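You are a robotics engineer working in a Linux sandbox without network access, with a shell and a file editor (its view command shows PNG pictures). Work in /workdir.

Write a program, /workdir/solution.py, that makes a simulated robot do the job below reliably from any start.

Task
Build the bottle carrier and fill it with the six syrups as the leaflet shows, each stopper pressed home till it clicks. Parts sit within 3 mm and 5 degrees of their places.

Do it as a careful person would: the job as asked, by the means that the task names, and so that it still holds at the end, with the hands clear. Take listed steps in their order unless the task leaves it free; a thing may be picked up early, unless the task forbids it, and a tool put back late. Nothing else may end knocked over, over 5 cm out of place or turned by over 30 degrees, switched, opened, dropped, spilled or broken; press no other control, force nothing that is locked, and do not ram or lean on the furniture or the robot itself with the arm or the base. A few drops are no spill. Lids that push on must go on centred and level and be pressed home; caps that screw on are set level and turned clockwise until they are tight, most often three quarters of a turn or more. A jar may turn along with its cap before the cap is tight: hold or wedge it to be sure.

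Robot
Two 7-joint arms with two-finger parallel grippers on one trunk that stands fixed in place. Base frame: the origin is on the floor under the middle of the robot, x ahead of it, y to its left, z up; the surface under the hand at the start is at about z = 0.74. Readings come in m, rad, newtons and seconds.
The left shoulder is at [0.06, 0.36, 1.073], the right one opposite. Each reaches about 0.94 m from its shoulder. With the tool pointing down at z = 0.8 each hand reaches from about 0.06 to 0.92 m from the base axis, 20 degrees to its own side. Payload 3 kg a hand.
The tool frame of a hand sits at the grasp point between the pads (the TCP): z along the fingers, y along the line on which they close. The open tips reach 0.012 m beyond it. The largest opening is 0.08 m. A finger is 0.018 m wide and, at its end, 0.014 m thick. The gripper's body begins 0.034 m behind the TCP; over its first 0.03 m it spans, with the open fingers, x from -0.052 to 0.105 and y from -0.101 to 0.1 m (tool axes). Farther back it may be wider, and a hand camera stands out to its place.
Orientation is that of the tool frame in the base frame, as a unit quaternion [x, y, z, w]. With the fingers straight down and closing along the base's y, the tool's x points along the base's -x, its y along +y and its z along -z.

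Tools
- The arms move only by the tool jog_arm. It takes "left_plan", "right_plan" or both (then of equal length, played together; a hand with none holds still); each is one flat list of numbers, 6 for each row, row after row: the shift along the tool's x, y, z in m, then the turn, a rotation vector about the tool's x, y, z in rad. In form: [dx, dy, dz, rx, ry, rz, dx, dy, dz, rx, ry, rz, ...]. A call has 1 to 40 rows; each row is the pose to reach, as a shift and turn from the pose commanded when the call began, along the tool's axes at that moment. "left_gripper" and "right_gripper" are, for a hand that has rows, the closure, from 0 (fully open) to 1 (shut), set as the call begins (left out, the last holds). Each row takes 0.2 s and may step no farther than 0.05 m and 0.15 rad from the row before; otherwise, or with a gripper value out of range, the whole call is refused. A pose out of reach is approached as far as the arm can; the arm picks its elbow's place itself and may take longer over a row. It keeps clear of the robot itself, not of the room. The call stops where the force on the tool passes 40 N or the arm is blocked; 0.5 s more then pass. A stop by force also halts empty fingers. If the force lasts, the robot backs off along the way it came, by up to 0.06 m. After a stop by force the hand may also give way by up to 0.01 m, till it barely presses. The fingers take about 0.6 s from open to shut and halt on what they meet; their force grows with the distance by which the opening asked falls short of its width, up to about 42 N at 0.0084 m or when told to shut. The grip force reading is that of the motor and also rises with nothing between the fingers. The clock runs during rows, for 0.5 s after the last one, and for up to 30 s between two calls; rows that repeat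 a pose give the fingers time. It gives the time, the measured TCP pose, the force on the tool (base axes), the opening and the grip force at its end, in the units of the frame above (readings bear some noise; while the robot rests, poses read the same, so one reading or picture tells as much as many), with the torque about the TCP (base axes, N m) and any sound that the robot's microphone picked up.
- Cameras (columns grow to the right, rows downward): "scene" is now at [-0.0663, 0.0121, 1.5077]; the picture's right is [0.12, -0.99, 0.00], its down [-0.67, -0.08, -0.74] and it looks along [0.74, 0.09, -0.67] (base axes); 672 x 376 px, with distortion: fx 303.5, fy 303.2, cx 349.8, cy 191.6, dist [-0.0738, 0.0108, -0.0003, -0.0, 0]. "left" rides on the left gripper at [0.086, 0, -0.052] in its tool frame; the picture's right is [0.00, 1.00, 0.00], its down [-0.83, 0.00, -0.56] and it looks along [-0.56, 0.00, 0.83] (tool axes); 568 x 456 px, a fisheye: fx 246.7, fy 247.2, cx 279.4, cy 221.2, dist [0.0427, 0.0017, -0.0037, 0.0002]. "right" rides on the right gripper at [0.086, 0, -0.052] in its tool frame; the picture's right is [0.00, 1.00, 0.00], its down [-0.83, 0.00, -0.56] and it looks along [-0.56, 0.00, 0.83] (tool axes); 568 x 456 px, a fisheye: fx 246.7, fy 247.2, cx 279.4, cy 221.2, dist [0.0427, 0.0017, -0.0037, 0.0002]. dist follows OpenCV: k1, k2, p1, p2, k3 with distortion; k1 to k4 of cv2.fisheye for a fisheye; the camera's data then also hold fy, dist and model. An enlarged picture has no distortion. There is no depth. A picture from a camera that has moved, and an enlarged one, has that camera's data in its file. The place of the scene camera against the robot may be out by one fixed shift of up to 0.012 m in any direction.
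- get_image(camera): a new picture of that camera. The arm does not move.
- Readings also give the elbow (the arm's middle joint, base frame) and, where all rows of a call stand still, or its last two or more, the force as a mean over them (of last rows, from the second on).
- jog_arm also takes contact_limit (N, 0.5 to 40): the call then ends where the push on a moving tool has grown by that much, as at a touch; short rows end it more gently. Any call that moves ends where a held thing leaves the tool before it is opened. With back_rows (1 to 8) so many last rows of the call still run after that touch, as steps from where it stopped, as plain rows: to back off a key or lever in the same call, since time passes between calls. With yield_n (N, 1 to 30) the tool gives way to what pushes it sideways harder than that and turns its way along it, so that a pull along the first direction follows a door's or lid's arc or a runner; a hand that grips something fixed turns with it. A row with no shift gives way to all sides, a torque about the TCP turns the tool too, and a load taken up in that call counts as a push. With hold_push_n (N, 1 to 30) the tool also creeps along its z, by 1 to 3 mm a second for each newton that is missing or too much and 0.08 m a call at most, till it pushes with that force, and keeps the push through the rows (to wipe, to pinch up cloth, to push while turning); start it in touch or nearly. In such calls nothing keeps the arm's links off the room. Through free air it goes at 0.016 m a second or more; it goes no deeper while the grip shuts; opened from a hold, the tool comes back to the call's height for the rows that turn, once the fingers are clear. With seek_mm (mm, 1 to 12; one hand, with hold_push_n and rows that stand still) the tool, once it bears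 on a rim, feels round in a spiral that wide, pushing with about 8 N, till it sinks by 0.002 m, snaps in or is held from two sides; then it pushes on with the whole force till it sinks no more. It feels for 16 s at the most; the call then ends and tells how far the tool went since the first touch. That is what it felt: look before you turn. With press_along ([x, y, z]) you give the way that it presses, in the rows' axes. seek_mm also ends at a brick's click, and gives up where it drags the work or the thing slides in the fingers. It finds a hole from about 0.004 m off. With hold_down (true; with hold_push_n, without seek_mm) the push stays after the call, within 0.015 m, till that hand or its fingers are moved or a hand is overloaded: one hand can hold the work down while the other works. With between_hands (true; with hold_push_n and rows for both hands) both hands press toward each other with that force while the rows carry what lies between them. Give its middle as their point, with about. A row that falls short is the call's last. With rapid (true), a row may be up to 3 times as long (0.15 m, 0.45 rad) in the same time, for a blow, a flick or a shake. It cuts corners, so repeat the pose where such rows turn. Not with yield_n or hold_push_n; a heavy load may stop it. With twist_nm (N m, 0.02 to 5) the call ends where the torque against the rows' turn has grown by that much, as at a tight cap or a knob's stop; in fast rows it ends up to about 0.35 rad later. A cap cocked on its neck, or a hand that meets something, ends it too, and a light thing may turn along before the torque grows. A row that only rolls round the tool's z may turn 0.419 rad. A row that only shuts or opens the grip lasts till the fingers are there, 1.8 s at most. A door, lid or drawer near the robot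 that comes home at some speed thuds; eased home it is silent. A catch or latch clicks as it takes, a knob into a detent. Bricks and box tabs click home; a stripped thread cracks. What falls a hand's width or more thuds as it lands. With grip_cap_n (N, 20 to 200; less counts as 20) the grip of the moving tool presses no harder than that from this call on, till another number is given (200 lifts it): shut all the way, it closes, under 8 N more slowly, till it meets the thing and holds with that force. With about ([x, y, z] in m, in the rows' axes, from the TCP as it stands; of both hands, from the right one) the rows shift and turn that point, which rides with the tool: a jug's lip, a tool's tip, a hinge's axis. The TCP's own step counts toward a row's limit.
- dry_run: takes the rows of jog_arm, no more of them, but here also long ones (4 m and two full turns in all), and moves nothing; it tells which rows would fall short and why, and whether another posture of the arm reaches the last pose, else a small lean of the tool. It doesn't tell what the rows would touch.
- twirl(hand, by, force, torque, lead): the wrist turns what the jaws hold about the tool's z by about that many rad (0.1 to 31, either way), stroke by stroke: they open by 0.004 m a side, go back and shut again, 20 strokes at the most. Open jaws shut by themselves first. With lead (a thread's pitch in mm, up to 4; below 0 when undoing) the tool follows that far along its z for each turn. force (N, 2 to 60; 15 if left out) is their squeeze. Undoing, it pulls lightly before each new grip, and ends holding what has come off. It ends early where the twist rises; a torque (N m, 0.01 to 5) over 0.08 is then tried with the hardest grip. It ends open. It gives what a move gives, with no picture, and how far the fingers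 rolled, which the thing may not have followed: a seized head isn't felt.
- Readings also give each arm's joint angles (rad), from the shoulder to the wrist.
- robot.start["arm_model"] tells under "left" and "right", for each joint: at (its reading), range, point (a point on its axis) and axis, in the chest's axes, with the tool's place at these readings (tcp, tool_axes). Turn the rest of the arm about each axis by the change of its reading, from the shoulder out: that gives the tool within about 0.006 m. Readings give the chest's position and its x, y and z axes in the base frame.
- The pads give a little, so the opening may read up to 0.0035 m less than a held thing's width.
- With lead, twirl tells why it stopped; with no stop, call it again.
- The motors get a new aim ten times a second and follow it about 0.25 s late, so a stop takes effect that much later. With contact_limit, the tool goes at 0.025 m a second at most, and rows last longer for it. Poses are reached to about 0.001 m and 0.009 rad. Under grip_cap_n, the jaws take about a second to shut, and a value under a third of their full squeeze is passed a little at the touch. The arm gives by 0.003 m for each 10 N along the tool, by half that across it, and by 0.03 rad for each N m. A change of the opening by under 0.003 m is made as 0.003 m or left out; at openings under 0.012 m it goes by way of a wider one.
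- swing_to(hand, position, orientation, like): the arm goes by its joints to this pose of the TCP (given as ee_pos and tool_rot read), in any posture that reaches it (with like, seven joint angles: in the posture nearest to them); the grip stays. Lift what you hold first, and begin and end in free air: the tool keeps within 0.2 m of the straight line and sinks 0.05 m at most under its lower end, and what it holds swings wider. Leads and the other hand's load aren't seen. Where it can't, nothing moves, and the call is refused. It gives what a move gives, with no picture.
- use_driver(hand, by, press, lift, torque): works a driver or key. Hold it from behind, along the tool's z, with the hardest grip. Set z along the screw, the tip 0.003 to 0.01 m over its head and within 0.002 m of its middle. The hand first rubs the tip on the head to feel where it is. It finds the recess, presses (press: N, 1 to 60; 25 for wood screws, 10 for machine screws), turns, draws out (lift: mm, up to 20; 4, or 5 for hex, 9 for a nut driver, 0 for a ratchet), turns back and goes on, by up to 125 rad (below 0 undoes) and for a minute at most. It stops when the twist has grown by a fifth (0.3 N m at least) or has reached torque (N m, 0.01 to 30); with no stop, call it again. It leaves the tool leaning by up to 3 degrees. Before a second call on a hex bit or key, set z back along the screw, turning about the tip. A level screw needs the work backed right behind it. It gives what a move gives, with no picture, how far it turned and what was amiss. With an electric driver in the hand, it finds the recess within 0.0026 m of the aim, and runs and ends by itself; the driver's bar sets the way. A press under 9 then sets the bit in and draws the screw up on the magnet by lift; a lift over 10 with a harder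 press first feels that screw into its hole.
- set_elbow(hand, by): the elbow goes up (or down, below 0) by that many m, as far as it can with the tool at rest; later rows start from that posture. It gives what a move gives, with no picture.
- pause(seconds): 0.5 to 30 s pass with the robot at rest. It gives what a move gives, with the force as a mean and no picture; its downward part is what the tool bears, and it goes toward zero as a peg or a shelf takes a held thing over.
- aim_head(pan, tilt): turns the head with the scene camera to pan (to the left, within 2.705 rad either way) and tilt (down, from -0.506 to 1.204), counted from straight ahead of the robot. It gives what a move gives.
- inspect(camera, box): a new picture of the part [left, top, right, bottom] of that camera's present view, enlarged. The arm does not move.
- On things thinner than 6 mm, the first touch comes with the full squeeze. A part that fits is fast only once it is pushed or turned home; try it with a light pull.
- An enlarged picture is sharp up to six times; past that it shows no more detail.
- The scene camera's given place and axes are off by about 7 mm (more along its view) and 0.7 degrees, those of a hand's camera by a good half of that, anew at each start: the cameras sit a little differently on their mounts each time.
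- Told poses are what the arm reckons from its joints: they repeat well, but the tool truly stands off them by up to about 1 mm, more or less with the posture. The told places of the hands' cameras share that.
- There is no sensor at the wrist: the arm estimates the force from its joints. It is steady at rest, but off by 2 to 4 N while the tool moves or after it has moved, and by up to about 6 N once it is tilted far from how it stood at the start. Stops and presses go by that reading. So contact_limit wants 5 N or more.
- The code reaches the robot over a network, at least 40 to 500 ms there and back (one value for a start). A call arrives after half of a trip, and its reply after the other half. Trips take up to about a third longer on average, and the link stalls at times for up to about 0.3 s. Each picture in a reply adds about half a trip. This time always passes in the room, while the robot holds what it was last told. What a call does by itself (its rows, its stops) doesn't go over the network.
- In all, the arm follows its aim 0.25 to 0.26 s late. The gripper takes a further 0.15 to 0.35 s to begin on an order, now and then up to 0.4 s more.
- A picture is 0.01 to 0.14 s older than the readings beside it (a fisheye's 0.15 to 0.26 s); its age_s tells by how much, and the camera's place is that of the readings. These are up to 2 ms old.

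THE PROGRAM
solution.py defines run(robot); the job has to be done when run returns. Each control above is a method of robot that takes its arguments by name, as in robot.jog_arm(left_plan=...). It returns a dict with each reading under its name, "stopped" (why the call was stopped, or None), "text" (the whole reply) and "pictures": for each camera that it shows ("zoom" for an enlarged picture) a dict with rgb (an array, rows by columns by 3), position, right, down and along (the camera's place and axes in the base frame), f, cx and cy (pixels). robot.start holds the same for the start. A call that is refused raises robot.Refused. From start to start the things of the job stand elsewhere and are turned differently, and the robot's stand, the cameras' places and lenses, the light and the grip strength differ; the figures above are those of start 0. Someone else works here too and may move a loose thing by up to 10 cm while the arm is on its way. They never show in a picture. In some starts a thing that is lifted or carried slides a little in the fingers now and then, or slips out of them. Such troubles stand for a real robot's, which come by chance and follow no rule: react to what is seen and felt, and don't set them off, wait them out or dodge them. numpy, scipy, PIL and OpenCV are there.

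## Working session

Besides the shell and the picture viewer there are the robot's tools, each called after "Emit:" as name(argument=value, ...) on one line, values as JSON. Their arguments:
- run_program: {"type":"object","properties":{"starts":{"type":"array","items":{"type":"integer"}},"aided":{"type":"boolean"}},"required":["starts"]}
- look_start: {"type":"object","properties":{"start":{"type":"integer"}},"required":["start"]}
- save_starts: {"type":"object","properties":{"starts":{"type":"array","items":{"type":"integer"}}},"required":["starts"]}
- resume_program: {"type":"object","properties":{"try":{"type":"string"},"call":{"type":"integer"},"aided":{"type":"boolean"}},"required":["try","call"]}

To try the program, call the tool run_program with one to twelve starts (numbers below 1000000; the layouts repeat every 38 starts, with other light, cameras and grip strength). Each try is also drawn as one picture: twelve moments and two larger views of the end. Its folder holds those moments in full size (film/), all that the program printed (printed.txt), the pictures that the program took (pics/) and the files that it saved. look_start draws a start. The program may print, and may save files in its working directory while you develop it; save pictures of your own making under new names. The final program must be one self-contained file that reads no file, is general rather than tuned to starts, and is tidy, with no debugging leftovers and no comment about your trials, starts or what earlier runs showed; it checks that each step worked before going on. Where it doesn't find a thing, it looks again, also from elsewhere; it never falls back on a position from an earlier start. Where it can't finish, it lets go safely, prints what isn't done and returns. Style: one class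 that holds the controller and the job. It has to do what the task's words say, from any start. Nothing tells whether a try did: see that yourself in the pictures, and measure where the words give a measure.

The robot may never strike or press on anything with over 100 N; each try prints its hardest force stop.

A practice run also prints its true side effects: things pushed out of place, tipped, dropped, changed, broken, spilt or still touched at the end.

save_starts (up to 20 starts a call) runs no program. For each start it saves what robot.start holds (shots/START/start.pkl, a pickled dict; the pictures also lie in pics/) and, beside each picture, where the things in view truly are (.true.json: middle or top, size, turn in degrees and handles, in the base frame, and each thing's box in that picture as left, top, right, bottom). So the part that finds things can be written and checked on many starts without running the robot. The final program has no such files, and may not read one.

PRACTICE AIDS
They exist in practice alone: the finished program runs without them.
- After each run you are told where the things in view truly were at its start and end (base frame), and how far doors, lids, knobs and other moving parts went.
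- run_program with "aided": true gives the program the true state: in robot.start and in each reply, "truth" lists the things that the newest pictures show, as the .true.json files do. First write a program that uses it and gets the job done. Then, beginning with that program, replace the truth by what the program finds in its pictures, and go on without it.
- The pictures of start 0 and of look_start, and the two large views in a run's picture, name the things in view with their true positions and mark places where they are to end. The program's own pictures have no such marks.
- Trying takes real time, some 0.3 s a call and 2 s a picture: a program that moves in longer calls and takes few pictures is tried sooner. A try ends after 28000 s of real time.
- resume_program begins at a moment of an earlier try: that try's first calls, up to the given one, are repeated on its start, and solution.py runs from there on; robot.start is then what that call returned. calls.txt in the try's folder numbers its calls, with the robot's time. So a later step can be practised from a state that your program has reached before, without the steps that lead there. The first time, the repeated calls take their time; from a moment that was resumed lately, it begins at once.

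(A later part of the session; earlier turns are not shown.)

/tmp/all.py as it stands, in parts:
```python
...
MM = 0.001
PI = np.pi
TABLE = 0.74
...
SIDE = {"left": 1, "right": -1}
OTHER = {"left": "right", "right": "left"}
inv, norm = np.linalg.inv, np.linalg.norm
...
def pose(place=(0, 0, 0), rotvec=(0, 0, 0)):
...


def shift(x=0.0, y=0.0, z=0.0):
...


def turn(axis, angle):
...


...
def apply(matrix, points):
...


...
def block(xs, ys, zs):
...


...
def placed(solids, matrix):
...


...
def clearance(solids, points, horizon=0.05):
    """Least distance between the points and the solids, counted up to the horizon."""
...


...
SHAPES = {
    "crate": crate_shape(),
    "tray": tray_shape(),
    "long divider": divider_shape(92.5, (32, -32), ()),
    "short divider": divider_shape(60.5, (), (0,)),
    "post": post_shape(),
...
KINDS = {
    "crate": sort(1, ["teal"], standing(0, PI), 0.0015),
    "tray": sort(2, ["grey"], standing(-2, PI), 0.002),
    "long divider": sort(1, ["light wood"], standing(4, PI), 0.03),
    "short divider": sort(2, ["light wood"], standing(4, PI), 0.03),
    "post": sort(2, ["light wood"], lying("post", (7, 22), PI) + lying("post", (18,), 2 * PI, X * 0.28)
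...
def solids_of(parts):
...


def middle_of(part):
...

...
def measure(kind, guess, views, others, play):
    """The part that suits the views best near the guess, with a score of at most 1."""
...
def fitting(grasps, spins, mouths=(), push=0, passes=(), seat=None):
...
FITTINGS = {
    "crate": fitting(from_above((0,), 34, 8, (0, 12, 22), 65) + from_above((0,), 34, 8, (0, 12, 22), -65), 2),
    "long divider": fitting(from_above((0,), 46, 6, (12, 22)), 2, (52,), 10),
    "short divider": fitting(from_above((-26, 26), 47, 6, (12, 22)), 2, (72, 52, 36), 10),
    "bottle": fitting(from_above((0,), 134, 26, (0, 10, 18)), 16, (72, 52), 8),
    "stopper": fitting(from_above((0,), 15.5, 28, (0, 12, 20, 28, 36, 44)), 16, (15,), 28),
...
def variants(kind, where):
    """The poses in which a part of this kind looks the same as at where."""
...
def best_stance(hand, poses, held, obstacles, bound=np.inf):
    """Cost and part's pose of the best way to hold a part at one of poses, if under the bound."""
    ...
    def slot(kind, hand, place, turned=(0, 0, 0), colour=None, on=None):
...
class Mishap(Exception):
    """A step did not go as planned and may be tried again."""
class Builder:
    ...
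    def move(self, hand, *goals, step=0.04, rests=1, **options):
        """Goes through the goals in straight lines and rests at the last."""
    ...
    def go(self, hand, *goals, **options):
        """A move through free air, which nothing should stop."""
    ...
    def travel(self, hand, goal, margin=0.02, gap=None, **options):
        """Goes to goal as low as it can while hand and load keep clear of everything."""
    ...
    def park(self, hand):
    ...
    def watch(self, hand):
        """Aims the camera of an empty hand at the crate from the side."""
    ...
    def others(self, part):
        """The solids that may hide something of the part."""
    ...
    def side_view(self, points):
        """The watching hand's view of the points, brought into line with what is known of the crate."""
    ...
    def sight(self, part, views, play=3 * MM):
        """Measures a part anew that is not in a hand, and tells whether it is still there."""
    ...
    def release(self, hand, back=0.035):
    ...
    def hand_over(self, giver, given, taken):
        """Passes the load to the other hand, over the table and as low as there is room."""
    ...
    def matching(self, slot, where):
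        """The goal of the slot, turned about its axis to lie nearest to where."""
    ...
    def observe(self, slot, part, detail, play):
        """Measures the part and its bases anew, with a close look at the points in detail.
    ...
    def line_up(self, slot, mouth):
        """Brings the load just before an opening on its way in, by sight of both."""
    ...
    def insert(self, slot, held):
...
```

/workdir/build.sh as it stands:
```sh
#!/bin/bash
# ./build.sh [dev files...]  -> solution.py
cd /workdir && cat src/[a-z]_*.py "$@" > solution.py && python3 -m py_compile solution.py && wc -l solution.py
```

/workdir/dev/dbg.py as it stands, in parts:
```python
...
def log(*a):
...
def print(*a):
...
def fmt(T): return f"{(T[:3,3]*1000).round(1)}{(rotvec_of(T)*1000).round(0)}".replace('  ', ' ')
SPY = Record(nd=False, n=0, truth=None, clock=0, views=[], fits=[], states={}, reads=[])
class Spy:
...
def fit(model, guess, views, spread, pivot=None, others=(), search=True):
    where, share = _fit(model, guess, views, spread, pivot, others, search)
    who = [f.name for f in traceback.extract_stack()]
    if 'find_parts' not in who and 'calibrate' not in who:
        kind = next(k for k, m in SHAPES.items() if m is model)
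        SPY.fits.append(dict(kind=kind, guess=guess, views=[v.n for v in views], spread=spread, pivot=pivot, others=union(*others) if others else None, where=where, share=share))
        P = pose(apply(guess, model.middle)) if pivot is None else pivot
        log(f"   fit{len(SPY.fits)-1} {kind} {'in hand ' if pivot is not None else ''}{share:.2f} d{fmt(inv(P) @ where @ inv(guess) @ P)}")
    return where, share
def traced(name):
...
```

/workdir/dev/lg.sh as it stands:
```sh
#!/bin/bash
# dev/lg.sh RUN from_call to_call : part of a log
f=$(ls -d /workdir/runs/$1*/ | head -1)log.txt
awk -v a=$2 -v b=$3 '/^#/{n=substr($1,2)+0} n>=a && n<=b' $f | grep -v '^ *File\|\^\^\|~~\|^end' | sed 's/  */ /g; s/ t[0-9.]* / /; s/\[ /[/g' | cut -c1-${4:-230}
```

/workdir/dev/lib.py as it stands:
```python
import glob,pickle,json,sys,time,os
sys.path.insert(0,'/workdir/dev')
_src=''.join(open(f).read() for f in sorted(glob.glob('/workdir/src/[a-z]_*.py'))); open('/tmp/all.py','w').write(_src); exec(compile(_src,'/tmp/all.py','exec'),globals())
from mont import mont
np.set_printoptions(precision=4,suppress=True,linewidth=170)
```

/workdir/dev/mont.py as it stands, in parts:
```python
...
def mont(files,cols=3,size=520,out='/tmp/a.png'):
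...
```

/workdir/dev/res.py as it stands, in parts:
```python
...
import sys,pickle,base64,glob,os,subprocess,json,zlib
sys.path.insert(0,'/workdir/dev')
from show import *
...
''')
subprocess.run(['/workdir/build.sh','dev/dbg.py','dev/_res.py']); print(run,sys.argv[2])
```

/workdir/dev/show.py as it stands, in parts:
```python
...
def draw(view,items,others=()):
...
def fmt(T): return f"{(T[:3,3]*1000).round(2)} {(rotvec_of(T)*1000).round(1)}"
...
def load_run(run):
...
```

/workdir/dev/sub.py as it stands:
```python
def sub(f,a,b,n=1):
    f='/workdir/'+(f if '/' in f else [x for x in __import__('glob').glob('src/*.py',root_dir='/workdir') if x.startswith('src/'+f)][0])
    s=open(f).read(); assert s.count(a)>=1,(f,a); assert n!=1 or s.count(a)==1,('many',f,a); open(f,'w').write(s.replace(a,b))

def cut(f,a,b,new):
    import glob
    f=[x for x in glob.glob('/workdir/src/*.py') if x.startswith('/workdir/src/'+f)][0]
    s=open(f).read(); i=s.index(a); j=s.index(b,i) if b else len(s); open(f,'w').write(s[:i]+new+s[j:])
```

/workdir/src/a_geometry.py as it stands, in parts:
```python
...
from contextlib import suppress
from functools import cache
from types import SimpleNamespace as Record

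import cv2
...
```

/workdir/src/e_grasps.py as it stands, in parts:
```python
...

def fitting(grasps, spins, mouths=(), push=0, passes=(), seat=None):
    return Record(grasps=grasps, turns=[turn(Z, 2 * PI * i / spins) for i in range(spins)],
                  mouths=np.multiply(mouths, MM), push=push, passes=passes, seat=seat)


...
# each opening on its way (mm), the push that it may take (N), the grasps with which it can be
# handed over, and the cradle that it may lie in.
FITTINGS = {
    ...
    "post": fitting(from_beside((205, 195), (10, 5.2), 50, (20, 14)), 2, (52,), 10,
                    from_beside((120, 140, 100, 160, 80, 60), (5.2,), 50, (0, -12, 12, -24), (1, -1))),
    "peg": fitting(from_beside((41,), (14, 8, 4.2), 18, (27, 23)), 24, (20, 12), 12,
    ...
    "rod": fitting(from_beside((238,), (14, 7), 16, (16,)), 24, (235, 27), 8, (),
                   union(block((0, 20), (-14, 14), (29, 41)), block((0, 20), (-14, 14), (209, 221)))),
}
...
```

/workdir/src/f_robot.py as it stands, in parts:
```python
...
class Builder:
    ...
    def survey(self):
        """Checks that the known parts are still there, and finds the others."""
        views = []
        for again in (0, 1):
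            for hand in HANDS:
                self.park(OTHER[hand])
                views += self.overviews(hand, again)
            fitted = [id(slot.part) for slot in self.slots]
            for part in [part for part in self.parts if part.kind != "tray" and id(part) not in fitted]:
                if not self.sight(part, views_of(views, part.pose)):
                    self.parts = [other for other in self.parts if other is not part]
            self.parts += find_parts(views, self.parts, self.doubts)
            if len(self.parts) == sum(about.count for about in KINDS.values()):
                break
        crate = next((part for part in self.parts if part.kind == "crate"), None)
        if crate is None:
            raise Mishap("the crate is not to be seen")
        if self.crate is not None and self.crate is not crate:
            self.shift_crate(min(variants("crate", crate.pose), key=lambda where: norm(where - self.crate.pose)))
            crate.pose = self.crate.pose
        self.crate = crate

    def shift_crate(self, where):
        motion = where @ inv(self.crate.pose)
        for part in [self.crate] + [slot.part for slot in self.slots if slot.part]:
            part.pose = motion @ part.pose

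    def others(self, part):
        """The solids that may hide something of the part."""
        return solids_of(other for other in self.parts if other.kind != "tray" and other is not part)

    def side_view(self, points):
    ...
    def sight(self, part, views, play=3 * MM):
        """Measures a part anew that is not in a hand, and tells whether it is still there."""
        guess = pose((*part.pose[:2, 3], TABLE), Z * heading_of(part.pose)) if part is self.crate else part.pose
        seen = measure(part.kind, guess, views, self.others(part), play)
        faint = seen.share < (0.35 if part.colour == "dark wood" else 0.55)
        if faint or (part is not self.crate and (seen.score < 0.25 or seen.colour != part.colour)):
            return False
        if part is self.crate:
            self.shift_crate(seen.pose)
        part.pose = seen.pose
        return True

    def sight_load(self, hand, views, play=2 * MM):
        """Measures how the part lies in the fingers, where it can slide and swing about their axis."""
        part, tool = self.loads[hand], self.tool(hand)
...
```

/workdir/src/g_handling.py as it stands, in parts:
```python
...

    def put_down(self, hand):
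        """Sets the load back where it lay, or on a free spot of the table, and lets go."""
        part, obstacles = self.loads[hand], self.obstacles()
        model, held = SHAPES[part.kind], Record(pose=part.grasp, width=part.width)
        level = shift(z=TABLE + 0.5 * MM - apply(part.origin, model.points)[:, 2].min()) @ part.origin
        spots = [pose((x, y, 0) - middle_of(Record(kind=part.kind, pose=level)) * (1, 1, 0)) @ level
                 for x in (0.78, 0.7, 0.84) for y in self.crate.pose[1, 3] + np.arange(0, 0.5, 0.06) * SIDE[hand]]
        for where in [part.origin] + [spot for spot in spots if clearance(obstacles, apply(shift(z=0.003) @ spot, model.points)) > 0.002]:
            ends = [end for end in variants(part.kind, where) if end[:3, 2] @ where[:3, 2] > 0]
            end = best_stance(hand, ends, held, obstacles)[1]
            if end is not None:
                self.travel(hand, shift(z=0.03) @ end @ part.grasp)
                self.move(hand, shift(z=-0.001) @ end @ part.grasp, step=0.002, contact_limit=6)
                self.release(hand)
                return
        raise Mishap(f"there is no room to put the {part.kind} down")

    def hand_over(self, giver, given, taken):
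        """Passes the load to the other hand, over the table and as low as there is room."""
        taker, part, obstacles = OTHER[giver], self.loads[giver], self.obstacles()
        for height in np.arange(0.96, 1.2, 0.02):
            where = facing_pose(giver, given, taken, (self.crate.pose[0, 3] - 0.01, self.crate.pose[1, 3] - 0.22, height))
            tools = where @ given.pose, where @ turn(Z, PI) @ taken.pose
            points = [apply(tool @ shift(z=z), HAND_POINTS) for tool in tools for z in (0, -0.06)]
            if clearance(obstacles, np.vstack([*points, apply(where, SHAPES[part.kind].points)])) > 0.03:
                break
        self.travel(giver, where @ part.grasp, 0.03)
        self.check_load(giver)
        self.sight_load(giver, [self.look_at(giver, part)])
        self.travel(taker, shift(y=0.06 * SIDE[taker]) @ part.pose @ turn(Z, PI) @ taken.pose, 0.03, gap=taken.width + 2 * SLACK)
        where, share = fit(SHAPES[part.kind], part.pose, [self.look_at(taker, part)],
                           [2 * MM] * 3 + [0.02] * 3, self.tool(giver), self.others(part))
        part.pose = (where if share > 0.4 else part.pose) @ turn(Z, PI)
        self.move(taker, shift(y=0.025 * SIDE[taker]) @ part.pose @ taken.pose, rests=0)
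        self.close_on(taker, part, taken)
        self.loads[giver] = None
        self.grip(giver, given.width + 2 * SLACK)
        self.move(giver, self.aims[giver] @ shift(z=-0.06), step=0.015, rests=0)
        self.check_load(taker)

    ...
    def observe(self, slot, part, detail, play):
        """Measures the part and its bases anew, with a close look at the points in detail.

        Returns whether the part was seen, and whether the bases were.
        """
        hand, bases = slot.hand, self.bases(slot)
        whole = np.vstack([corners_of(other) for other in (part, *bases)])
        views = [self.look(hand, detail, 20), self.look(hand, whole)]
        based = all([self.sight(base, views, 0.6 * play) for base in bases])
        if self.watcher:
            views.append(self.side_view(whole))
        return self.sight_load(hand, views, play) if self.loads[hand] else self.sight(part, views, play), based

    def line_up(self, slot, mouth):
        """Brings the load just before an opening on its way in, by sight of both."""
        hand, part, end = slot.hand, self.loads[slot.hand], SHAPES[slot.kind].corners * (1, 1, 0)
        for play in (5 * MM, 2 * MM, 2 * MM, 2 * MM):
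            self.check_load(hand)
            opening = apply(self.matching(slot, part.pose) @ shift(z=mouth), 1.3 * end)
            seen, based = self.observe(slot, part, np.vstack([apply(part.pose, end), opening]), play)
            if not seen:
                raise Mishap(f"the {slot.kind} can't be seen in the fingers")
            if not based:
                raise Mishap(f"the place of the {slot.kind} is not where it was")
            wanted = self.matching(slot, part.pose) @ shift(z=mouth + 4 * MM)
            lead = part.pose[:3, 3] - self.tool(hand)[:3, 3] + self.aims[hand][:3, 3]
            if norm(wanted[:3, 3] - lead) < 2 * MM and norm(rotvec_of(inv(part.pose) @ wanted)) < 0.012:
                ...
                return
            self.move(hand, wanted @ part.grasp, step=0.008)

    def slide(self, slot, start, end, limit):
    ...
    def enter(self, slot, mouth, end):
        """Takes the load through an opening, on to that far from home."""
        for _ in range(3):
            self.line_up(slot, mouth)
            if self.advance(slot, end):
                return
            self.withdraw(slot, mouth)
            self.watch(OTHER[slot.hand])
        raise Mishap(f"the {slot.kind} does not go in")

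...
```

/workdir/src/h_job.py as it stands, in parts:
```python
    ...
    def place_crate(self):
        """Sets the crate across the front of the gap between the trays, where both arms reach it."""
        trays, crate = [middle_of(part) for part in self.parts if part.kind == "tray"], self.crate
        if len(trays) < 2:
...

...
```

View /tmp/a.png

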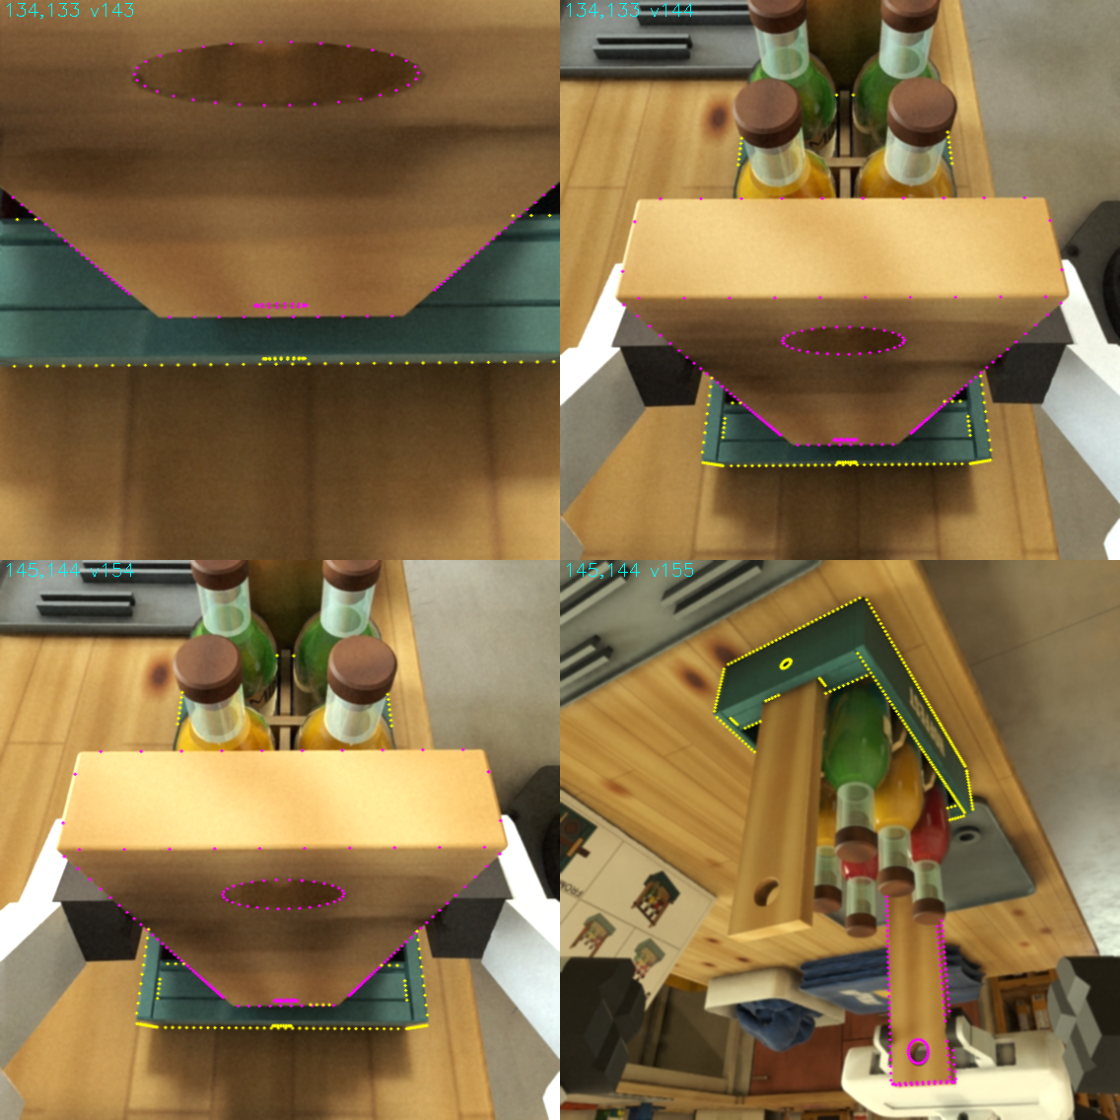

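```bash
cd /workdir && grep -n '== insert\|== hand_over\|== pick' runs/015_start6/log.txt | tail -4 | cut -c1-170; n=$(grep '== insert' runs/015_start6/log.txt | tail -1 | sed 's/.*@\([0-9]*\).*/\1/'); dev/lg.sh 015_start6 $n 668 190; grep -B8 -A3 'pick @9' runs/015_start6/log.txt | tail -4 | cut -c1-150; grep 'crate\[' runs/015_start6/log.txt | tail -1 | grep -o '[a-z]* *\[[^]]*\][0-9.]*' | grep short
```

```text
658:== insert @568 post 
697:== pick @603 right peg cost 3.06 slope 0 [2. 0. 8.] [ 0.66 -0.23  0.76  0.04 -0.    1.51] stretch 0.533
709:== hand_over @614 right  
730:== insert @634 peg 
#634 r n2 [0.5198 -0.4801 1.1007] F[-1.4 -0.4 -2.5] g27.6/0.1 
== insert @634 peg 
#635 l n19 [0.6841 0.0305 1.065] F[0.5 -0.7 0.5] g16.8/32.9 
#636 l n19 [0.6898 0.2352 1.0654] F[0.5 1.4 1.3] g16.8/33.1 
#637 l n11 [0.6894 0.2349 0.7793] F[-1.0 -1.0 1.1] g16.8/33.3 
 fit174 crate 0.94 d[-7.6 -10.6 1.9][0. -2. -35.]
 fit175 peg in hand 0.86 d[0.2 0. -0.5][-1. 2. -1.]
#640 l n5 [0.6878 0.2128 0.78] F[-0.3 9.3 -1.5] g16.8/33.2 
 fit176 crate 0.62 d[-0.3 1.2 -1.4][-0. -1. -1.]
 fit177 peg in hand 0.86 d[-0. -0. 0.][-0. 0. -1.]
#643 l n2 [0.6881 0.2097 0.7797] F[1.0 11.2 0.7] g16.8/33.3 
 fit178 crate 0.62 d[-0.2 -3. -2.3][-1. -0. 0.]
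 fit179 peg in hand 0.90 d[0. 0. -0.][0. -3. 0.]
#646 l n2 [0.6882 0.2061 0.7795] F[1.1 9.6 1.2] g16.8/33.0 
 fit180 crate 0.87 d[-1. 3.8 1.1][1. 0. 25.]
 fit181 peg in hand 0.85 d[0.1 0. -0.1][0. -4. 1.]
#649 l n2 [0.6819 0.2062 0.7798] F[1.6 3.3 0.8] g16.8/33.4 
#650 l n24 [0.6819 0.2061 0.7799] F[0.3 2.3 0.9] g16.8/33.1 {'cl': 7} stopped in row 5 (left hand): TOUCH
 fit182 crate 0.84 d[0.2 0.1 1. ][0. -1. 2.]
 fit183 peg in hand 0.81 d[0.1 -0. -0. ][-0. 2. -0.]
#653 l n2 [0.6818 0.2048 0.7768] F[-2.1 7.1 -0.7] g16.8/32.6 {'hold_push_n': 12, 'seek_mm': 3} the left tool went since the first touch: [-0.0003, -0.0013, -0.0032]
#654 l n5 [0.6814 0.2132 0.7774] F[-0.3 0.8 0.5] g16.8/32.9 
== watch @654 right
#655 r n14 [0.5582 -0.1857 1.074] F[0.0 -0.6 -1.7] g80.1/0.1 {'g': 0.0}
#656 r n2 [0.5579 -0.1856 1.0739] F[0.0 -0.3 -1.2] g80.1/0.1 
 fit184 crate 0.83 d[0. -1.2 1.1][0. -1. 1.]
 fit185 crate in hand 0.90 d[-5.7 1.3 4.6][-3. 1. -7.]
 fit186 peg in hand 0.78 d[0.1 -0. -0.1][0. -24. 1.]
#660 l n2 [0.6827 0.2087 0.78] F[-0.4 1.3 -0.5] g16.8/32.9 
 fit187 crate 0.84 d[-0. 0.1 0.9][0. 1. 1.]
 fit188 crate in hand 0.90 d[-5.2 1.1 4.7][-3. 0. -7.]
 fit189 peg in hand 0.80 d[0.1 0. -0.1][0. -0. 1.]
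#664 l n1 [0.6825 0.2088 0.779] F[-0.5 0.8 0.3] g16.8/32.7 
#665 l n28 [0.6821 0.2046 0.7793] F[-0.6 1.3 -0.1] g16.8/33.4 {'cl': 7} stopped in row 8 (left hand): TOUCH
 fit190 crate 0.88 d[0.3 -0.3 1. ][0. 0. 3.]
 fit191 crate in hand 0.91 d[-4.3 1.1 5.1][-3. -1. -6.]
 fit192 peg in hand 0.81 d[-0. -0. 0.][-0. 0. -1.]
short[ 871 -130  781]0.64
short[ 700 -119  781]0.66
```

```bash
cd /workdir && python3 dev/fits.py 015_start6 3 400 175,174 181,180 187,189; dev/lg.sh 015_start6 572 604 150 | grep -v set_elbow | grep 'crate\|error\|TOUCH'
```

```text
 fit155 crate 0.84 d[-0.1 -0.3 0.5][-2. 0. 0.]
#578 l n30 [0.6898 0.1633 1.0045] F[-0.4 -0.6 -0.2] g49.8/33.0 {'cl': 7} stopped in row 10 (left hand): TOUCH
 fit157 crate 0.82 d[0.1 0.3 0.3][-0. 0. 1.]
 fit159 crate 0.89 d[-0.2 -0.4 0.7][1. 0. -4.]
 fit160 crate in hand 0.96 d[1.3 -1. 1.3][-0. 0. -1.]
 fit162 crate 0.76 d[0.1 0.7 0.5][1. 0. 1.]
 fit163 crate in hand 0.95 d[1.4 -1.3 1. ][0. -1. -1.]
#593 l n28 [0.69 0.1633 1.0039] F[-0.7 0.1 -0.3] g49.8/33.6 {'cl': 7} stopped in row 9 (left hand): TOUCH
 fit165 crate 0.83 d[0.2 -0.7 0.6][1. 0. 0.]
 fit166 crate in hand 0.96 d[1.8 -1.3 1.3][-0. -1. -0.]
 fit168 crate 0.95 d[0. -0. 0.7][0. -0. -0.]
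 fit169 crate in hand 0.95 d[1.9 -1.4 1.5][-0. -1. -1.]
error True [0.3 0.1 -1.1][3. 0. -1.]
```

View /tmp/a.png

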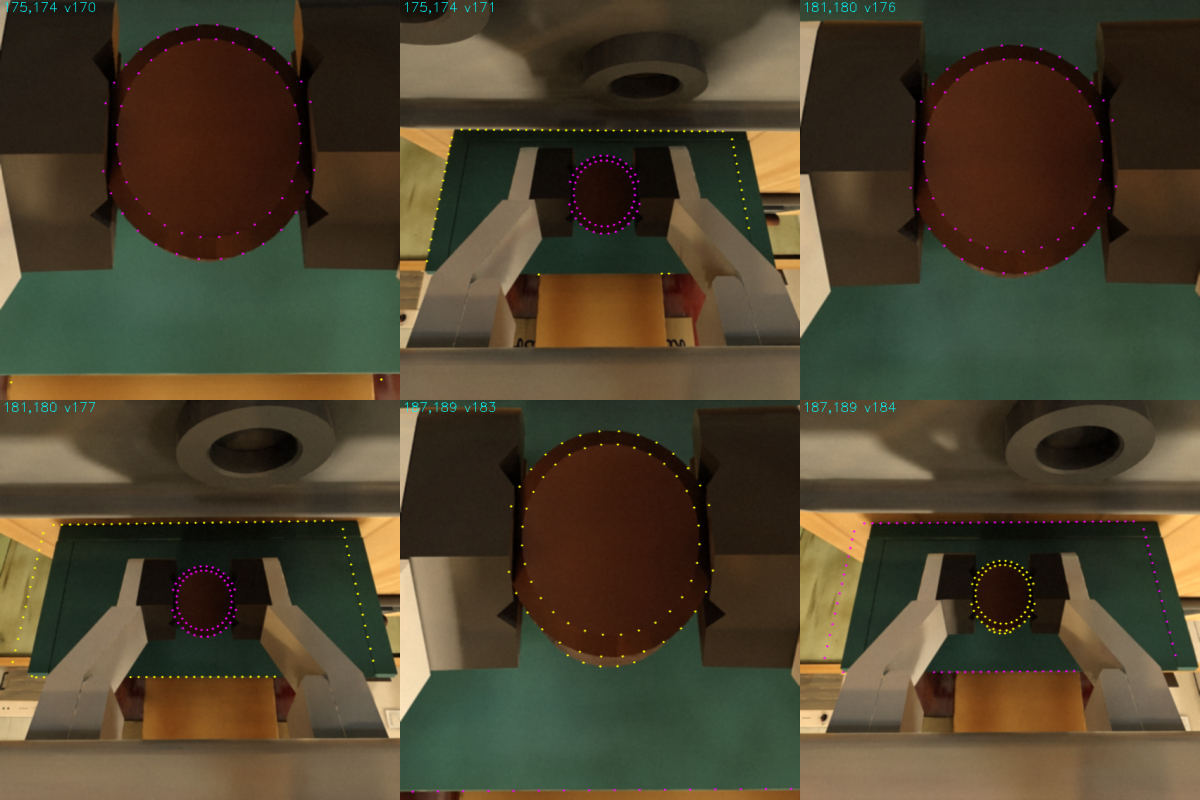

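```bash
cd /workdir && cat > dev/t.py <<'EOF'
from show import *
d,view=load_run('015_start6')
st=d['states'][max(d['states'])]; trays=solids_of(p for p in st['parts'] if p.kind=='tray')
f0=d['fits'][174]; print(fmt(f0['guess']))
ims=[]
for k in (174,176,180,182,187):
    f=d['fits'][k]; vs=[view(i) for i in f['views'][:2]]
    for play in (1e-3,3e-3):
        s=measure('crate',f0['guess'],vs,[f['others'],*trays],play); print(k,play,f'{s.share:.2f}',fmt(inv(f0['guess'])@s.pose), apply(s.pose,(0.118,0,0.038)))
        if play==1e-3 and k in(174,182): ims.append(draw(vs[1],[(SHAPES['crate'],s.pose,(0,255,255))],[f['others'],*trays]))
ims=[np.clip(255*(i/255.)**0.6,0,255).astype(np.uint8) for i in ims]
mont(ims,2,560)
EOF
python3 dev/t.py
```

```text
[689.57  55.92 740.  ] [   0.     0.  1572.5]
174 0.001 0.56 [-1.12  0.21  1.09] [-0.9 -0.   1.8] [0.6889 0.1728 0.7791]
174 0.003 0.58 [-1.12 -0.54  1.11] [-1.2 -0.  10.2] [0.6887 0.1728 0.7791]
176 0.001 0.86 [-1.06  0.05  0.95] [-1.1 -0.1  5. ] [0.6887 0.1729 0.779 ]
176 0.003 0.86 [-1.06 -0.05  0.96] [-0.9 -0.1  6.2] [0.6887 0.1728 0.779 ]
180 0.001 0.73 [-2.52 -0.86  0.64] [ -2.9   0.1 -15.8] [0.692  0.1714 0.7786]
180 0.003 0.81 [-2.86  0.92  0.69] [ -1.9   0.2 -34.1] [0.6924 0.171  0.7787]
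182 0.001 0.73 [-0.1  -2.59  0.3 ] [-1.2  0.1 -4.7] [0.6925 0.1738 0.7783]
182 0.003 0.90 [-7.91  0.96  1.23] [-1.5  0.6 -5.9] [0.6891 0.166  0.7792]
187 0.001 0.80 [ 0.69 -1.72  0.28] [ -1.1   0.1 -22.3] [0.6937 0.1746 0.7783]
187 0.003 0.86 [-9.53  0.46  0.92] [-2.5  0.2  3.1] [0.6885 0.1644 0.7789]
```

View /tmp/a.png

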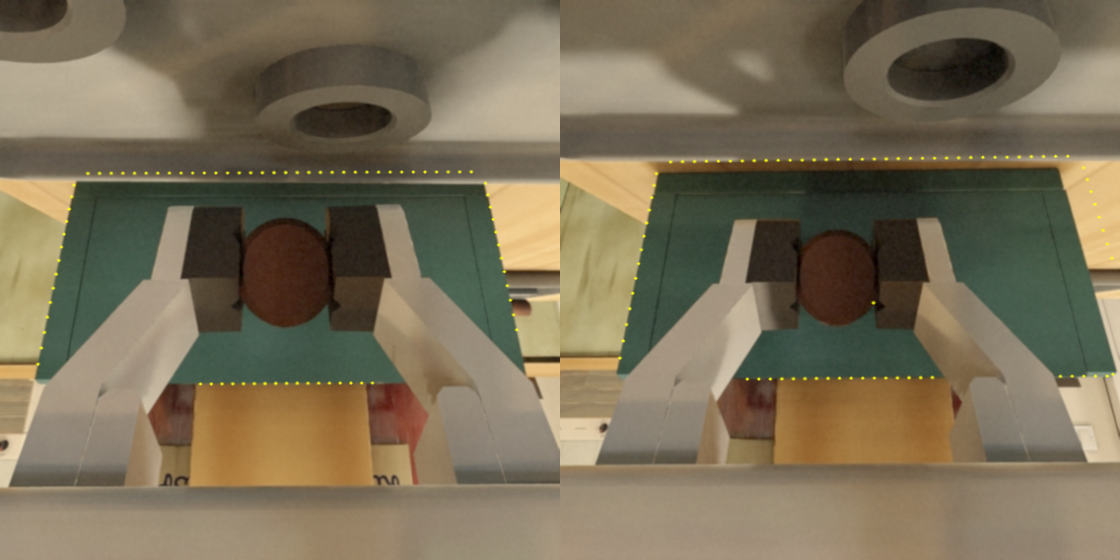

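```bash
cd /workdir && cat > /tmp/p.py <<'EOF'
import sys; sys.path.insert(0,'/workdir/dev')
from sub import sub,cut
sub('f','''        return solids_of(other for other in self.parts if other.kind != "tray" and other is not part)
''','''        trays = [placed(solids, shift(z=0.006)) for solids in solids_of(self.all_of("tray")) if part is self.crate]
        return trays + solids_of(other for other in self.parts if other.kind != "tray" and other is not part)
''')
sub('f','''    def shift_crate(''','''    def all_of(self, kind):
        return [part for part in self.parts if part.kind == kind]

    def shift_crate(''')
sub('f','''        crate = next((part for part in self.parts if part.kind == "crate"), None)
''','''        crate = next(iter(self.all_of("crate")), None)
''')
sub('h','''[middle_of(part) for part in self.parts if part.kind == "tray"]''','''[middle_of(tray) for tray in self.all_of("tray")]''')
sub('f','''        seen = measure(part.kind, guess, views, self.others(part), play)
''','''        near, far = (measure(part.kind, guess, views, self.others(part), reach) for reach in (0.35 * play, play))
        seen = far if far.share > near.share + 0.03 else near
''')
sub('e','''def fitting(grasps, spins, mouths=(), push=0, passes=(), seat=None):''','''def fitting(grasps, spins, mouths=(), push=0, passes=(), seat=None, aims=((0, 0, 0),) * 3):''')
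sub('e','''push=push, passes=passes, seat=seat)''','''push=push, passes=passes, seat=seat, aims=np.multiply(aims, MM))''')
sub('e','''# handed over, and the cradle that it may lie in.''','''# handed over, and the cradle that it may lie in. A long part can't be rubbed into its opening, so
# it is aimed at one spot after another (mm outward, sideways and up); the socket of a post is
# bevelled on its inner side only.''')
sub('e','''(0, -12, 12, -24), (1, -1))),''','''(0, -12, 12, -24), (1, -1)),
                    aims=[(out, 0, 0) for out in (-1.1, -1.9, -0.4, -2.7, -1.2, 0.4)]),''')
sub('e','''block((0, 20), (-14, 14), (209, 221)))),''','''block((0, 20), (-14, 14), (209, 221))),
                   [(0, 0, 0), (0, 0, 1.5), (0, 0, -1.5), (0, 1.5, 0), (0, -1.5, 0)]),''')
sub('g','''    def line_up(self, slot, mouth):''','''    def line_up(self, slot, mouth, offset):''')
sub('g','''            wanted = self.matching(slot, part.pose) @ shift(z=mouth + 4 * MM)
''','''            wanted = pose(offset) @ self.matching(slot, part.pose) @ shift(z=mouth + 4 * MM)
''')
sub('g','''            self.move(hand, wanted @ part.grasp, step=0.008)
''','''            if self.move(hand, wanted @ part.grasp, step=0.004, contact_limit=7):
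                self.move(hand, pose(wanted[:3, 2] * 4 * MM) @ self.aims[hand])
''')
sub('g','''                return True
            along =''','''                return True
            if FITTINGS[slot.kind].aims.any():
                break
            along =''')
sub('g','''        for _ in range(3):
            self.line_up(slot, mouth)
''','''        for aim in FITTINGS[slot.kind].aims:
            self.line_up(slot, mouth, self.crate.pose[:3, :3] @ aim * SIDE[slot.hand])
''')
sub('g','''            self.watch(OTHER[slot.hand])
        raise Mishap(f"the {slot.kind} does not go in")''','''        raise Mishap(f"the {slot.kind} does not go in")''')
sub('g','''self.observe(slot, part, np.vstack([apply(part.pose, end), opening]), play)''','''self.observe(slot, part, np.vstack([apply(part.pose, end), opening]), play)''')
sub('g','self.sight(base, views, 0.6 * play)','self.sight(base, views, 3 * MM)')
cut('g','    def put_down(','    def hand_over(','''    def free_places(self, hand, part):
        """Poses in which the part could rest: where it lay, then on free spots of the table."""
        yield part.origin
        obstacles, model = self.obstacles(), SHAPES[part.kind]
        rest = KINDS[part.kind].rests[0][0]
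        rest = shift(z=TABLE - apply(rest, model.points)[:, 2].min()) @ rest
        for y in self.crate.pose[1, 3] + np.arange(0, 0.5, 0.04) * SIDE[hand]:
            for x, angle in product(self.crate.pose[0, 3] + np.array([0.17, 0.11, 0.04]), np.arange(8) * PI / 4):
                for lift in (0, 0.004):
                    where = shift(x, y, lift) @ turn(Z, angle) @ rest
                    if clearance(obstacles, apply(shift(z=0.003) @ where, model.points), 0.003) > 0.002:
                        yield where
                        break

    def put_down(self, hand):
        """Sets the load back where it lay, or on a free spot, and lets go."""
        part, obstacles = self.loads[hand], self.obstacles()
        held = Record(pose=part.grasp, width=part.width)
        for where in self.free_places(hand, part):
            ends = [shift(z=0.006) @ end for end in variants(part.kind, where) if end[:3, 2] @ where[:3, 2] > 0]
            cost, end = best_stance(hand, ends, held, obstacles)
            if cost < 3:
                self.park(OTHER[hand])
                self.travel(hand, shift(z=0.025) @ end @ part.grasp)
                self.move(hand, shift(z=-0.007) @ end @ part.grasp, step=0.002, contact_limit=6)
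                self.release(hand)
                return
        raise Mishap(f"there is no room to put the {part.kind} down")

''')
sub('a','from functools import cache\n','from functools import cache\nfrom itertools import product\n')
sub('dev/dbg.py',"if 'find_parts' not in who and 'calibrate' not in who:","if 'find_parts' not in who and 'calibrate' not in who and 'survey' not in who:")
EOF
python3 /tmp/p.py; python3 dev/res.py 015_start6; python3 dev/res.py 015_start0
```

```text
{38: 0, 55: 0, 88: 1, 134: 1, 163: 2, 195: 3, 222: 4, 246: 5, 269: 6, 295: 7, 317: 8, 340: 9, 362: 10, 385: 11, 407: 12, 429: 13, 452: 14, 476: 15, 537: 16, 603: 17}
{38: 0, 55: 0, 91: 1, 123: 2, 154: 3, 179: 4, 201: 5, 222: 6, 244: 7, 267: 8, 288: 9, 310: 10, 332: 11, 354: 12, 375: 13, 396: 14, 422: 15, 452: 16}
```

```bash
cd /workdir && cat > /tmp/p.py <<'EOF'
import sys; sys.path.insert(0,'/workdir/dev')
from sub import sub,cut
sub('dev/dbg.py','''        log(f"   fit{len(SPY.fits)-1} {kind} {'in hand ' if pivot is not None else ''}{share:.2f} d{fmt(inv(P) @ where @ inv(guess) @ P)}")
''','''        line = f"   fit{len(SPY.fits)-1} {kind} {'side ' if 'side_view' in who else 'in hand ' if pivot is not None else ''}{share:.2f} d{fmt(inv(P) @ where @ inv(guess) @ P)}"
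        if 'sight' not in who: log(line)
        elif SPY.near is None: SPY.near = line, share
        else: log(line + ' FAR' if share > SPY.near[1] + 0.03 else SPY.near[0]); SPY.near = None
''')
sub('dev/dbg.py',"SPY = Record(nd=False,","SPY = Record(near=None, nd=False,")
EOF
python3 /tmp/p.py; python3 dev/res.py 015_start6 603
```

```text
1589 solution.py
015_start6 603
```

Emit:
resume_program(try="015_start6", call=603)

```text
start 6: the program ran to its end; ended at 1142 s after 85 calls; force stops 0; side effects: carrier handle is still touched; picture: runs/016_start6/film.png
truly, at the start (base frame, m): carrier crate middle [0.763, 0.066, 0.77], turned -148.0 degrees; handle post middle [0.817, -0.271, 0.762], turned -3.0 degrees; locking peg middle [0.658, -0.247, 0.761], turned -93.0 degrees; short divider middle [0.718, -0.122, 0.78], turned -3.0 degrees; handle post middle [0.865, -0.401, 0.758], turned -7.0 degrees; locking peg middle [0.653, -0.331, 0.761], turned -93.0 degrees; short divider middle [0.873, -0.131, 0.78], turned -3.0 degrees; long divider middle [0.823, -0.168, 0.78], turned -3.0 degrees; handle rod middle [0.821, -0.209, 0.764], turned -3.0 degrees; raspberry syrup bottle middle [0.662, 0.457, 0.826], turned -92.0 degrees; raspberry syrup bottle middle [0.842, 0.452, 0.826], turned -92.0 degrees; quince syrup bottle middle [0.752, 0.454, 0.826], turned -92.0 degrees; quince syrup bottle middle [0.749, 0.36, 0.826], turned -92.0 degrees; mint syrup bottle middle [0.839, 0.357, 0.826], turned -92.0 degrees; mint syrup bottle middle [0.659, 0.362, 0.826], turned -92.0 degrees; cork stopper middle [0.651, 0.288, 0.758], turned -92.0 degrees
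truly, at the end (base frame, m): carrier crate middle [0.689, 0.056, 0.77], turned -90.0 degrees; handle post middle [0.689, -0.047, 0.868], turned -90.0 degrees; locking peg middle [0.689, 0.178, 0.778], turned 91.0 degrees; short divider middle [0.689, 0.088, 0.784], turned 0.0 degrees; handle post middle [0.688, 0.159, 0.868], turned 62.0 degrees; locking peg middle [0.69, -0.066, 0.778], turned -90.0 degrees; short divider middle [0.689, 0.024, 0.784], turned 0.0 degrees; long divider middle [0.689, 0.056, 0.784], turned 90.0 degrees; handle rod middle [0.69, -0.198, 0.964], turned 90.0 degrees; raspberry syrup bottle middle [0.721, 0.12, 0.83], turned -137.0 degrees; raspberry syrup bottle middle [0.657, 0.12, 0.83], turned -160.0 degrees; quince syrup bottle middle [0.721, 0.055, 0.83], turned 178.0 degrees; quince syrup bottle middle [0.657, 0.055, 0.83], turned -162.0 degrees; mint syrup bottle middle [0.657, -0.009, 0.83], turned -24.0 degrees; mint syrup bottle middle [0.721, -0.009, 0.83], turned -114.0 degrees; cork stopper middle [0.657, -0.009, 0.913], turned -118.0 degrees
lf.crate.pose[:3, :3] @ aim * SIDE[slot.hand])
    ~~~~~~~~~~~~^^^^^^^^^^^^^^^^^^^^^^^^^^^^^^^^^^^^^^^^^^^^^^^^^^^^^^^^^^^^^^
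  File "solution.py", line 1293, in line_up
    raise Mishap(f"the place of the {slot.kind} is not where it was")
<run_path>.Mishap: the place of the rod is not where it was
```

```bash
cd /workdir; dev/lg.sh 016_start6 634 700 170 | grep -v 'set_elbow\|swing_to'
```

```text
#634 r n2 [0.5202 -0.4796 1.1011] F[-0.7 -0.3 -2.7] g27.6/0.1 
== insert @634 peg 
#635 l n19 [0.6844 0.0308 1.0639] F[-1.9 -1.8 -0.8] g16.8/32.9 
#636 l n19 [0.6892 0.2349 1.0642] F[0.0 -0.4 -0.3] g16.8/32.4 
#637 l n11 [0.6894 0.2343 0.7794] F[-1.0 0.2 1.3] g16.8/32.8 
 fit4 crate 0.93 d[-0.6 -1.2 1.1][-0. -0. 1.]
 fit6 peg in hand 0.82 d[0.2 0. -0.1][-0. 4. -1.]
#640 l n6 [0.6889 0.2176 0.7795] F[1.0 1.2 0.0] g16.8/32.7 {'cl': 7}
 fit7 crate 0.97 d[0.2 0.3 1. ][-0. -1. 1.]
 fit9 peg in hand 0.83 d[-0. -0. 0.][-0. 0. -1.]
#643 l n1 [0.6878 0.2177 0.7794] F[1.2 0.8 -0.6] g16.8/33.1 
#644 l n27 [0.6887 0.1936 0.78] F[-1.5 4.5 -0.5] g16.8/32.3 {'cl': 7}
#645 l n5 [0.6887 0.1936 0.78] F[-0.9 0.1 -0.5] g26.7/0.1 {'g': 0.67}
#646 l n4 [0.6877 0.2074 0.8108] F[0.2 0.3 -0.5] g26.7/0.1 
 fit10 crate 0.97 d[-0.1 -0.2 1.4][-2. -2. 0.]
 fit12 peg 0.92 d[0.1 0.2 0.4][-6. -0. -1.]
error True [-0.4 -0.4 0.2][-4. 3. 0.]
== fill @648 peg
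== pick @648 right peg cost 1.96 slope 27 [-10.6 0. 41. ] [0.65 -0.35 0.77 0.47 -0.03 1.5 ] stretch 0.514
#649 l n25 [0.5201 0.4805 1.0992] F[0.8 -0.1 0.4] g26.7/0.0 
#651 l n2 [0.5202 0.4803 1.1004] F[0.5 1.3 -0.2] g26.7/0.1 
#652 r n18 [0.6495 -0.3469 0.8199] F[-1.6 -0.4 -0.2] g37.8/0.0 {'g': 0.52}
#654 r n2 [0.6503 -0.347 0.8202] F[-1.9 -1.2 -2.3] g37.8/0.1 
 fit14 peg 0.94 d[1.2 -1. 1.6][11. -1. 3.]
#656 r n1 [0.6518 -0.3477 0.8004] F[0.0 -0.2 -0.8] g27.6/0.1 {'g': 0.65}
#657 r n9 [0.6518 -0.3481 0.7714] F[-0.1 -0.2 2.1] g27.6/0.1 {'cl': 8}
#658 r n5 [0.6518 -0.3482 0.7715] F[-0.4 0.0 2.4] g16.5/33.2 {'g': 1.0}
#659 r n5 [0.6515 -0.348 0.7915] F[-0.2 -0.2 -2.7] g16.5/32.9 
== insert @659 peg 
#660 r n9 [0.6898 -0.1241 0.8057] F[-1.9 -0.4 -2.1] g16.5/33.5 
#661 r n2 [0.6895 -0.1236 0.7903] F[-1.1 0.2 -0.5] g16.5/33.0 
 fit16 crate 0.89 d[-0.8 1.9 0.3][0. 2. -3.]
 fit18 peg in hand 0.93 d[-0.7 0. -0. ][-2. 14. -3.]
#664 r n6 [0.689 -0.1073 0.7882] F[-0.7 -1.0 -0.9] g16.5/32.7 {'cl': 7}
 fit19 crate 0.95 d[0.1 -0.2 0.3][0. 1. 2.]
 fit21 peg in hand 0.91 d[0.1 0. -0.1][-0. -1. -0.]
#667 r n1 [0.6889 -0.1074 0.7882] F[-0.7 -1.0 -0.9] g16.5/33.4 
#668 r n28 [0.6891 -0.0833 0.7884] F[-3.0 -5.8 -1.7] g16.5/32.8 {'cl': 7}
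#669 r n1 [0.6891 -0.0832 0.7884] F[-2.3 -3.8 -2.1] g16.5/33.0 
#670 r n5 [0.6891 -0.083 0.7885] F[-1.8 -1.0 -2.0] g26.7/0.0 {'g': 0.67}
#671 r n4 [0.6882 -0.0992 0.8197] F[-1.5 0.0 -2.5] g26.7/0.1 
 fit22 crate 0.91 d[-0.2 0.3 0.6][-1. 1. -0.]
 fit24 peg 0.91 d[-0.2 -0.2 0.1][1. 0. 1.]
error True [0.4 0.4 0.6][2. 1. -0.]
== fill @673 rod
== pick @673 right rod cost 0.26 slope 16 [-0. 0. 238.] [0.71 -0.2 0.77 -0.02 -0.27 -0.06] stretch 0.544
#674 r n20 [0.7067 -0.2 0.8148] F[-2.4 -0.1 -0.4] g35.7/0.0 {'g': 0.55}
#675 r n7 [0.7067 -0.2008 1.09] F[-1.8 -0.5 -1.6] g35.7/0.0 
#678 r n8 [0.7058 -0.2006 0.8146] F[-0.5 -1.7 -1.3] g35.7/0.1 
 fit26 rod 0.92 d[1. -1.4 -0.2][-0. -6. -2.]
#680 r n1 [0.7074 -0.2021 0.7945] F[-1.5 0.0 -0.4] g25.5/0.0 {'g': 0.68}
#681 r n9 [0.7075 -0.2018 0.7647] F[-0.2 0.3 0.9] g25.5/0.0 {'cl': 8}
#682 r n5 [0.707 -0.2018 0.7647] F[-0.1 0.5 0.7] g14.7/33.4 {'g': 1.0}
#683 r n5 [0.7072 -0.202 0.7845] F[-0.3 0.2 -2.3] g14.7/33.0 
== insert @683 rod 
#684 r n27 [0.6905 -0.3113 1.0097] F[-1.1 0.4 -2.5] g14.7/32.8 
#686 r n3 [0.6909 -0.3102 0.9655] F[1.0 -0.2 -1.7] g14.7/33.0 
 fit29 post 0.85 d[0. -1. 0.8][-9. -1. 9.] FAR
 fit30 post 1.00 d[-0. -0. -0.2][0. 7. -0.]
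 fit32 rod in hand 0.92 d[-0.2 0.1 0.4][0. 1. 1.]
Traceback (most recent call last):
<run_path>.Mishap: the place of the rod is not where it was
```

```bash
cd /workdir && python3 dev/fits.py 016_start6 2 520 29,30,32
```

```text
(no output)
```

View /tmp/a.png

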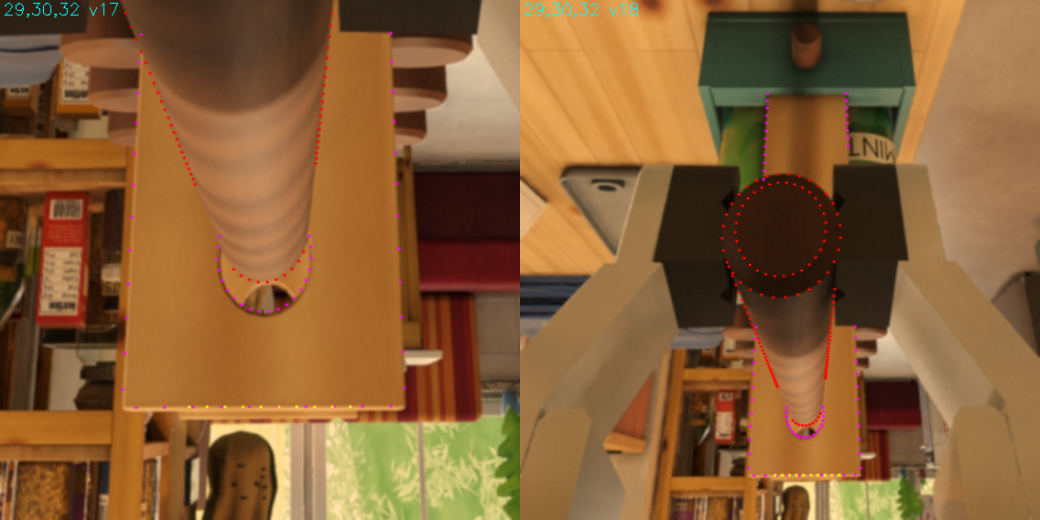

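```bash
cd /workdir && cat > /tmp/p.py <<'EOF'
import sys; sys.path.insert(0,'/workdir/dev')
from sub import sub,cut
sub('g','''        based = all([self.sight(base, views, 3 * MM) for base in bases])
        if self.watcher:
            views.append(self.side_view(whole))
''','''        if self.watcher:
            self.sight(self.crate, views)
            views.append(self.side_view(whole))
        based = all([self.sight(base, views) for base in bases])
''')
sub('g','''        if "divider" in slot.kind:
            self.watch''','''        if slot.kind.endswith(("divider", "rod")):
            self.watch''')
EOF
python3 /tmp/p.py; python3 dev/res.py 015_start6 603
```

```text
1590 solution.py
015_start6 603
```

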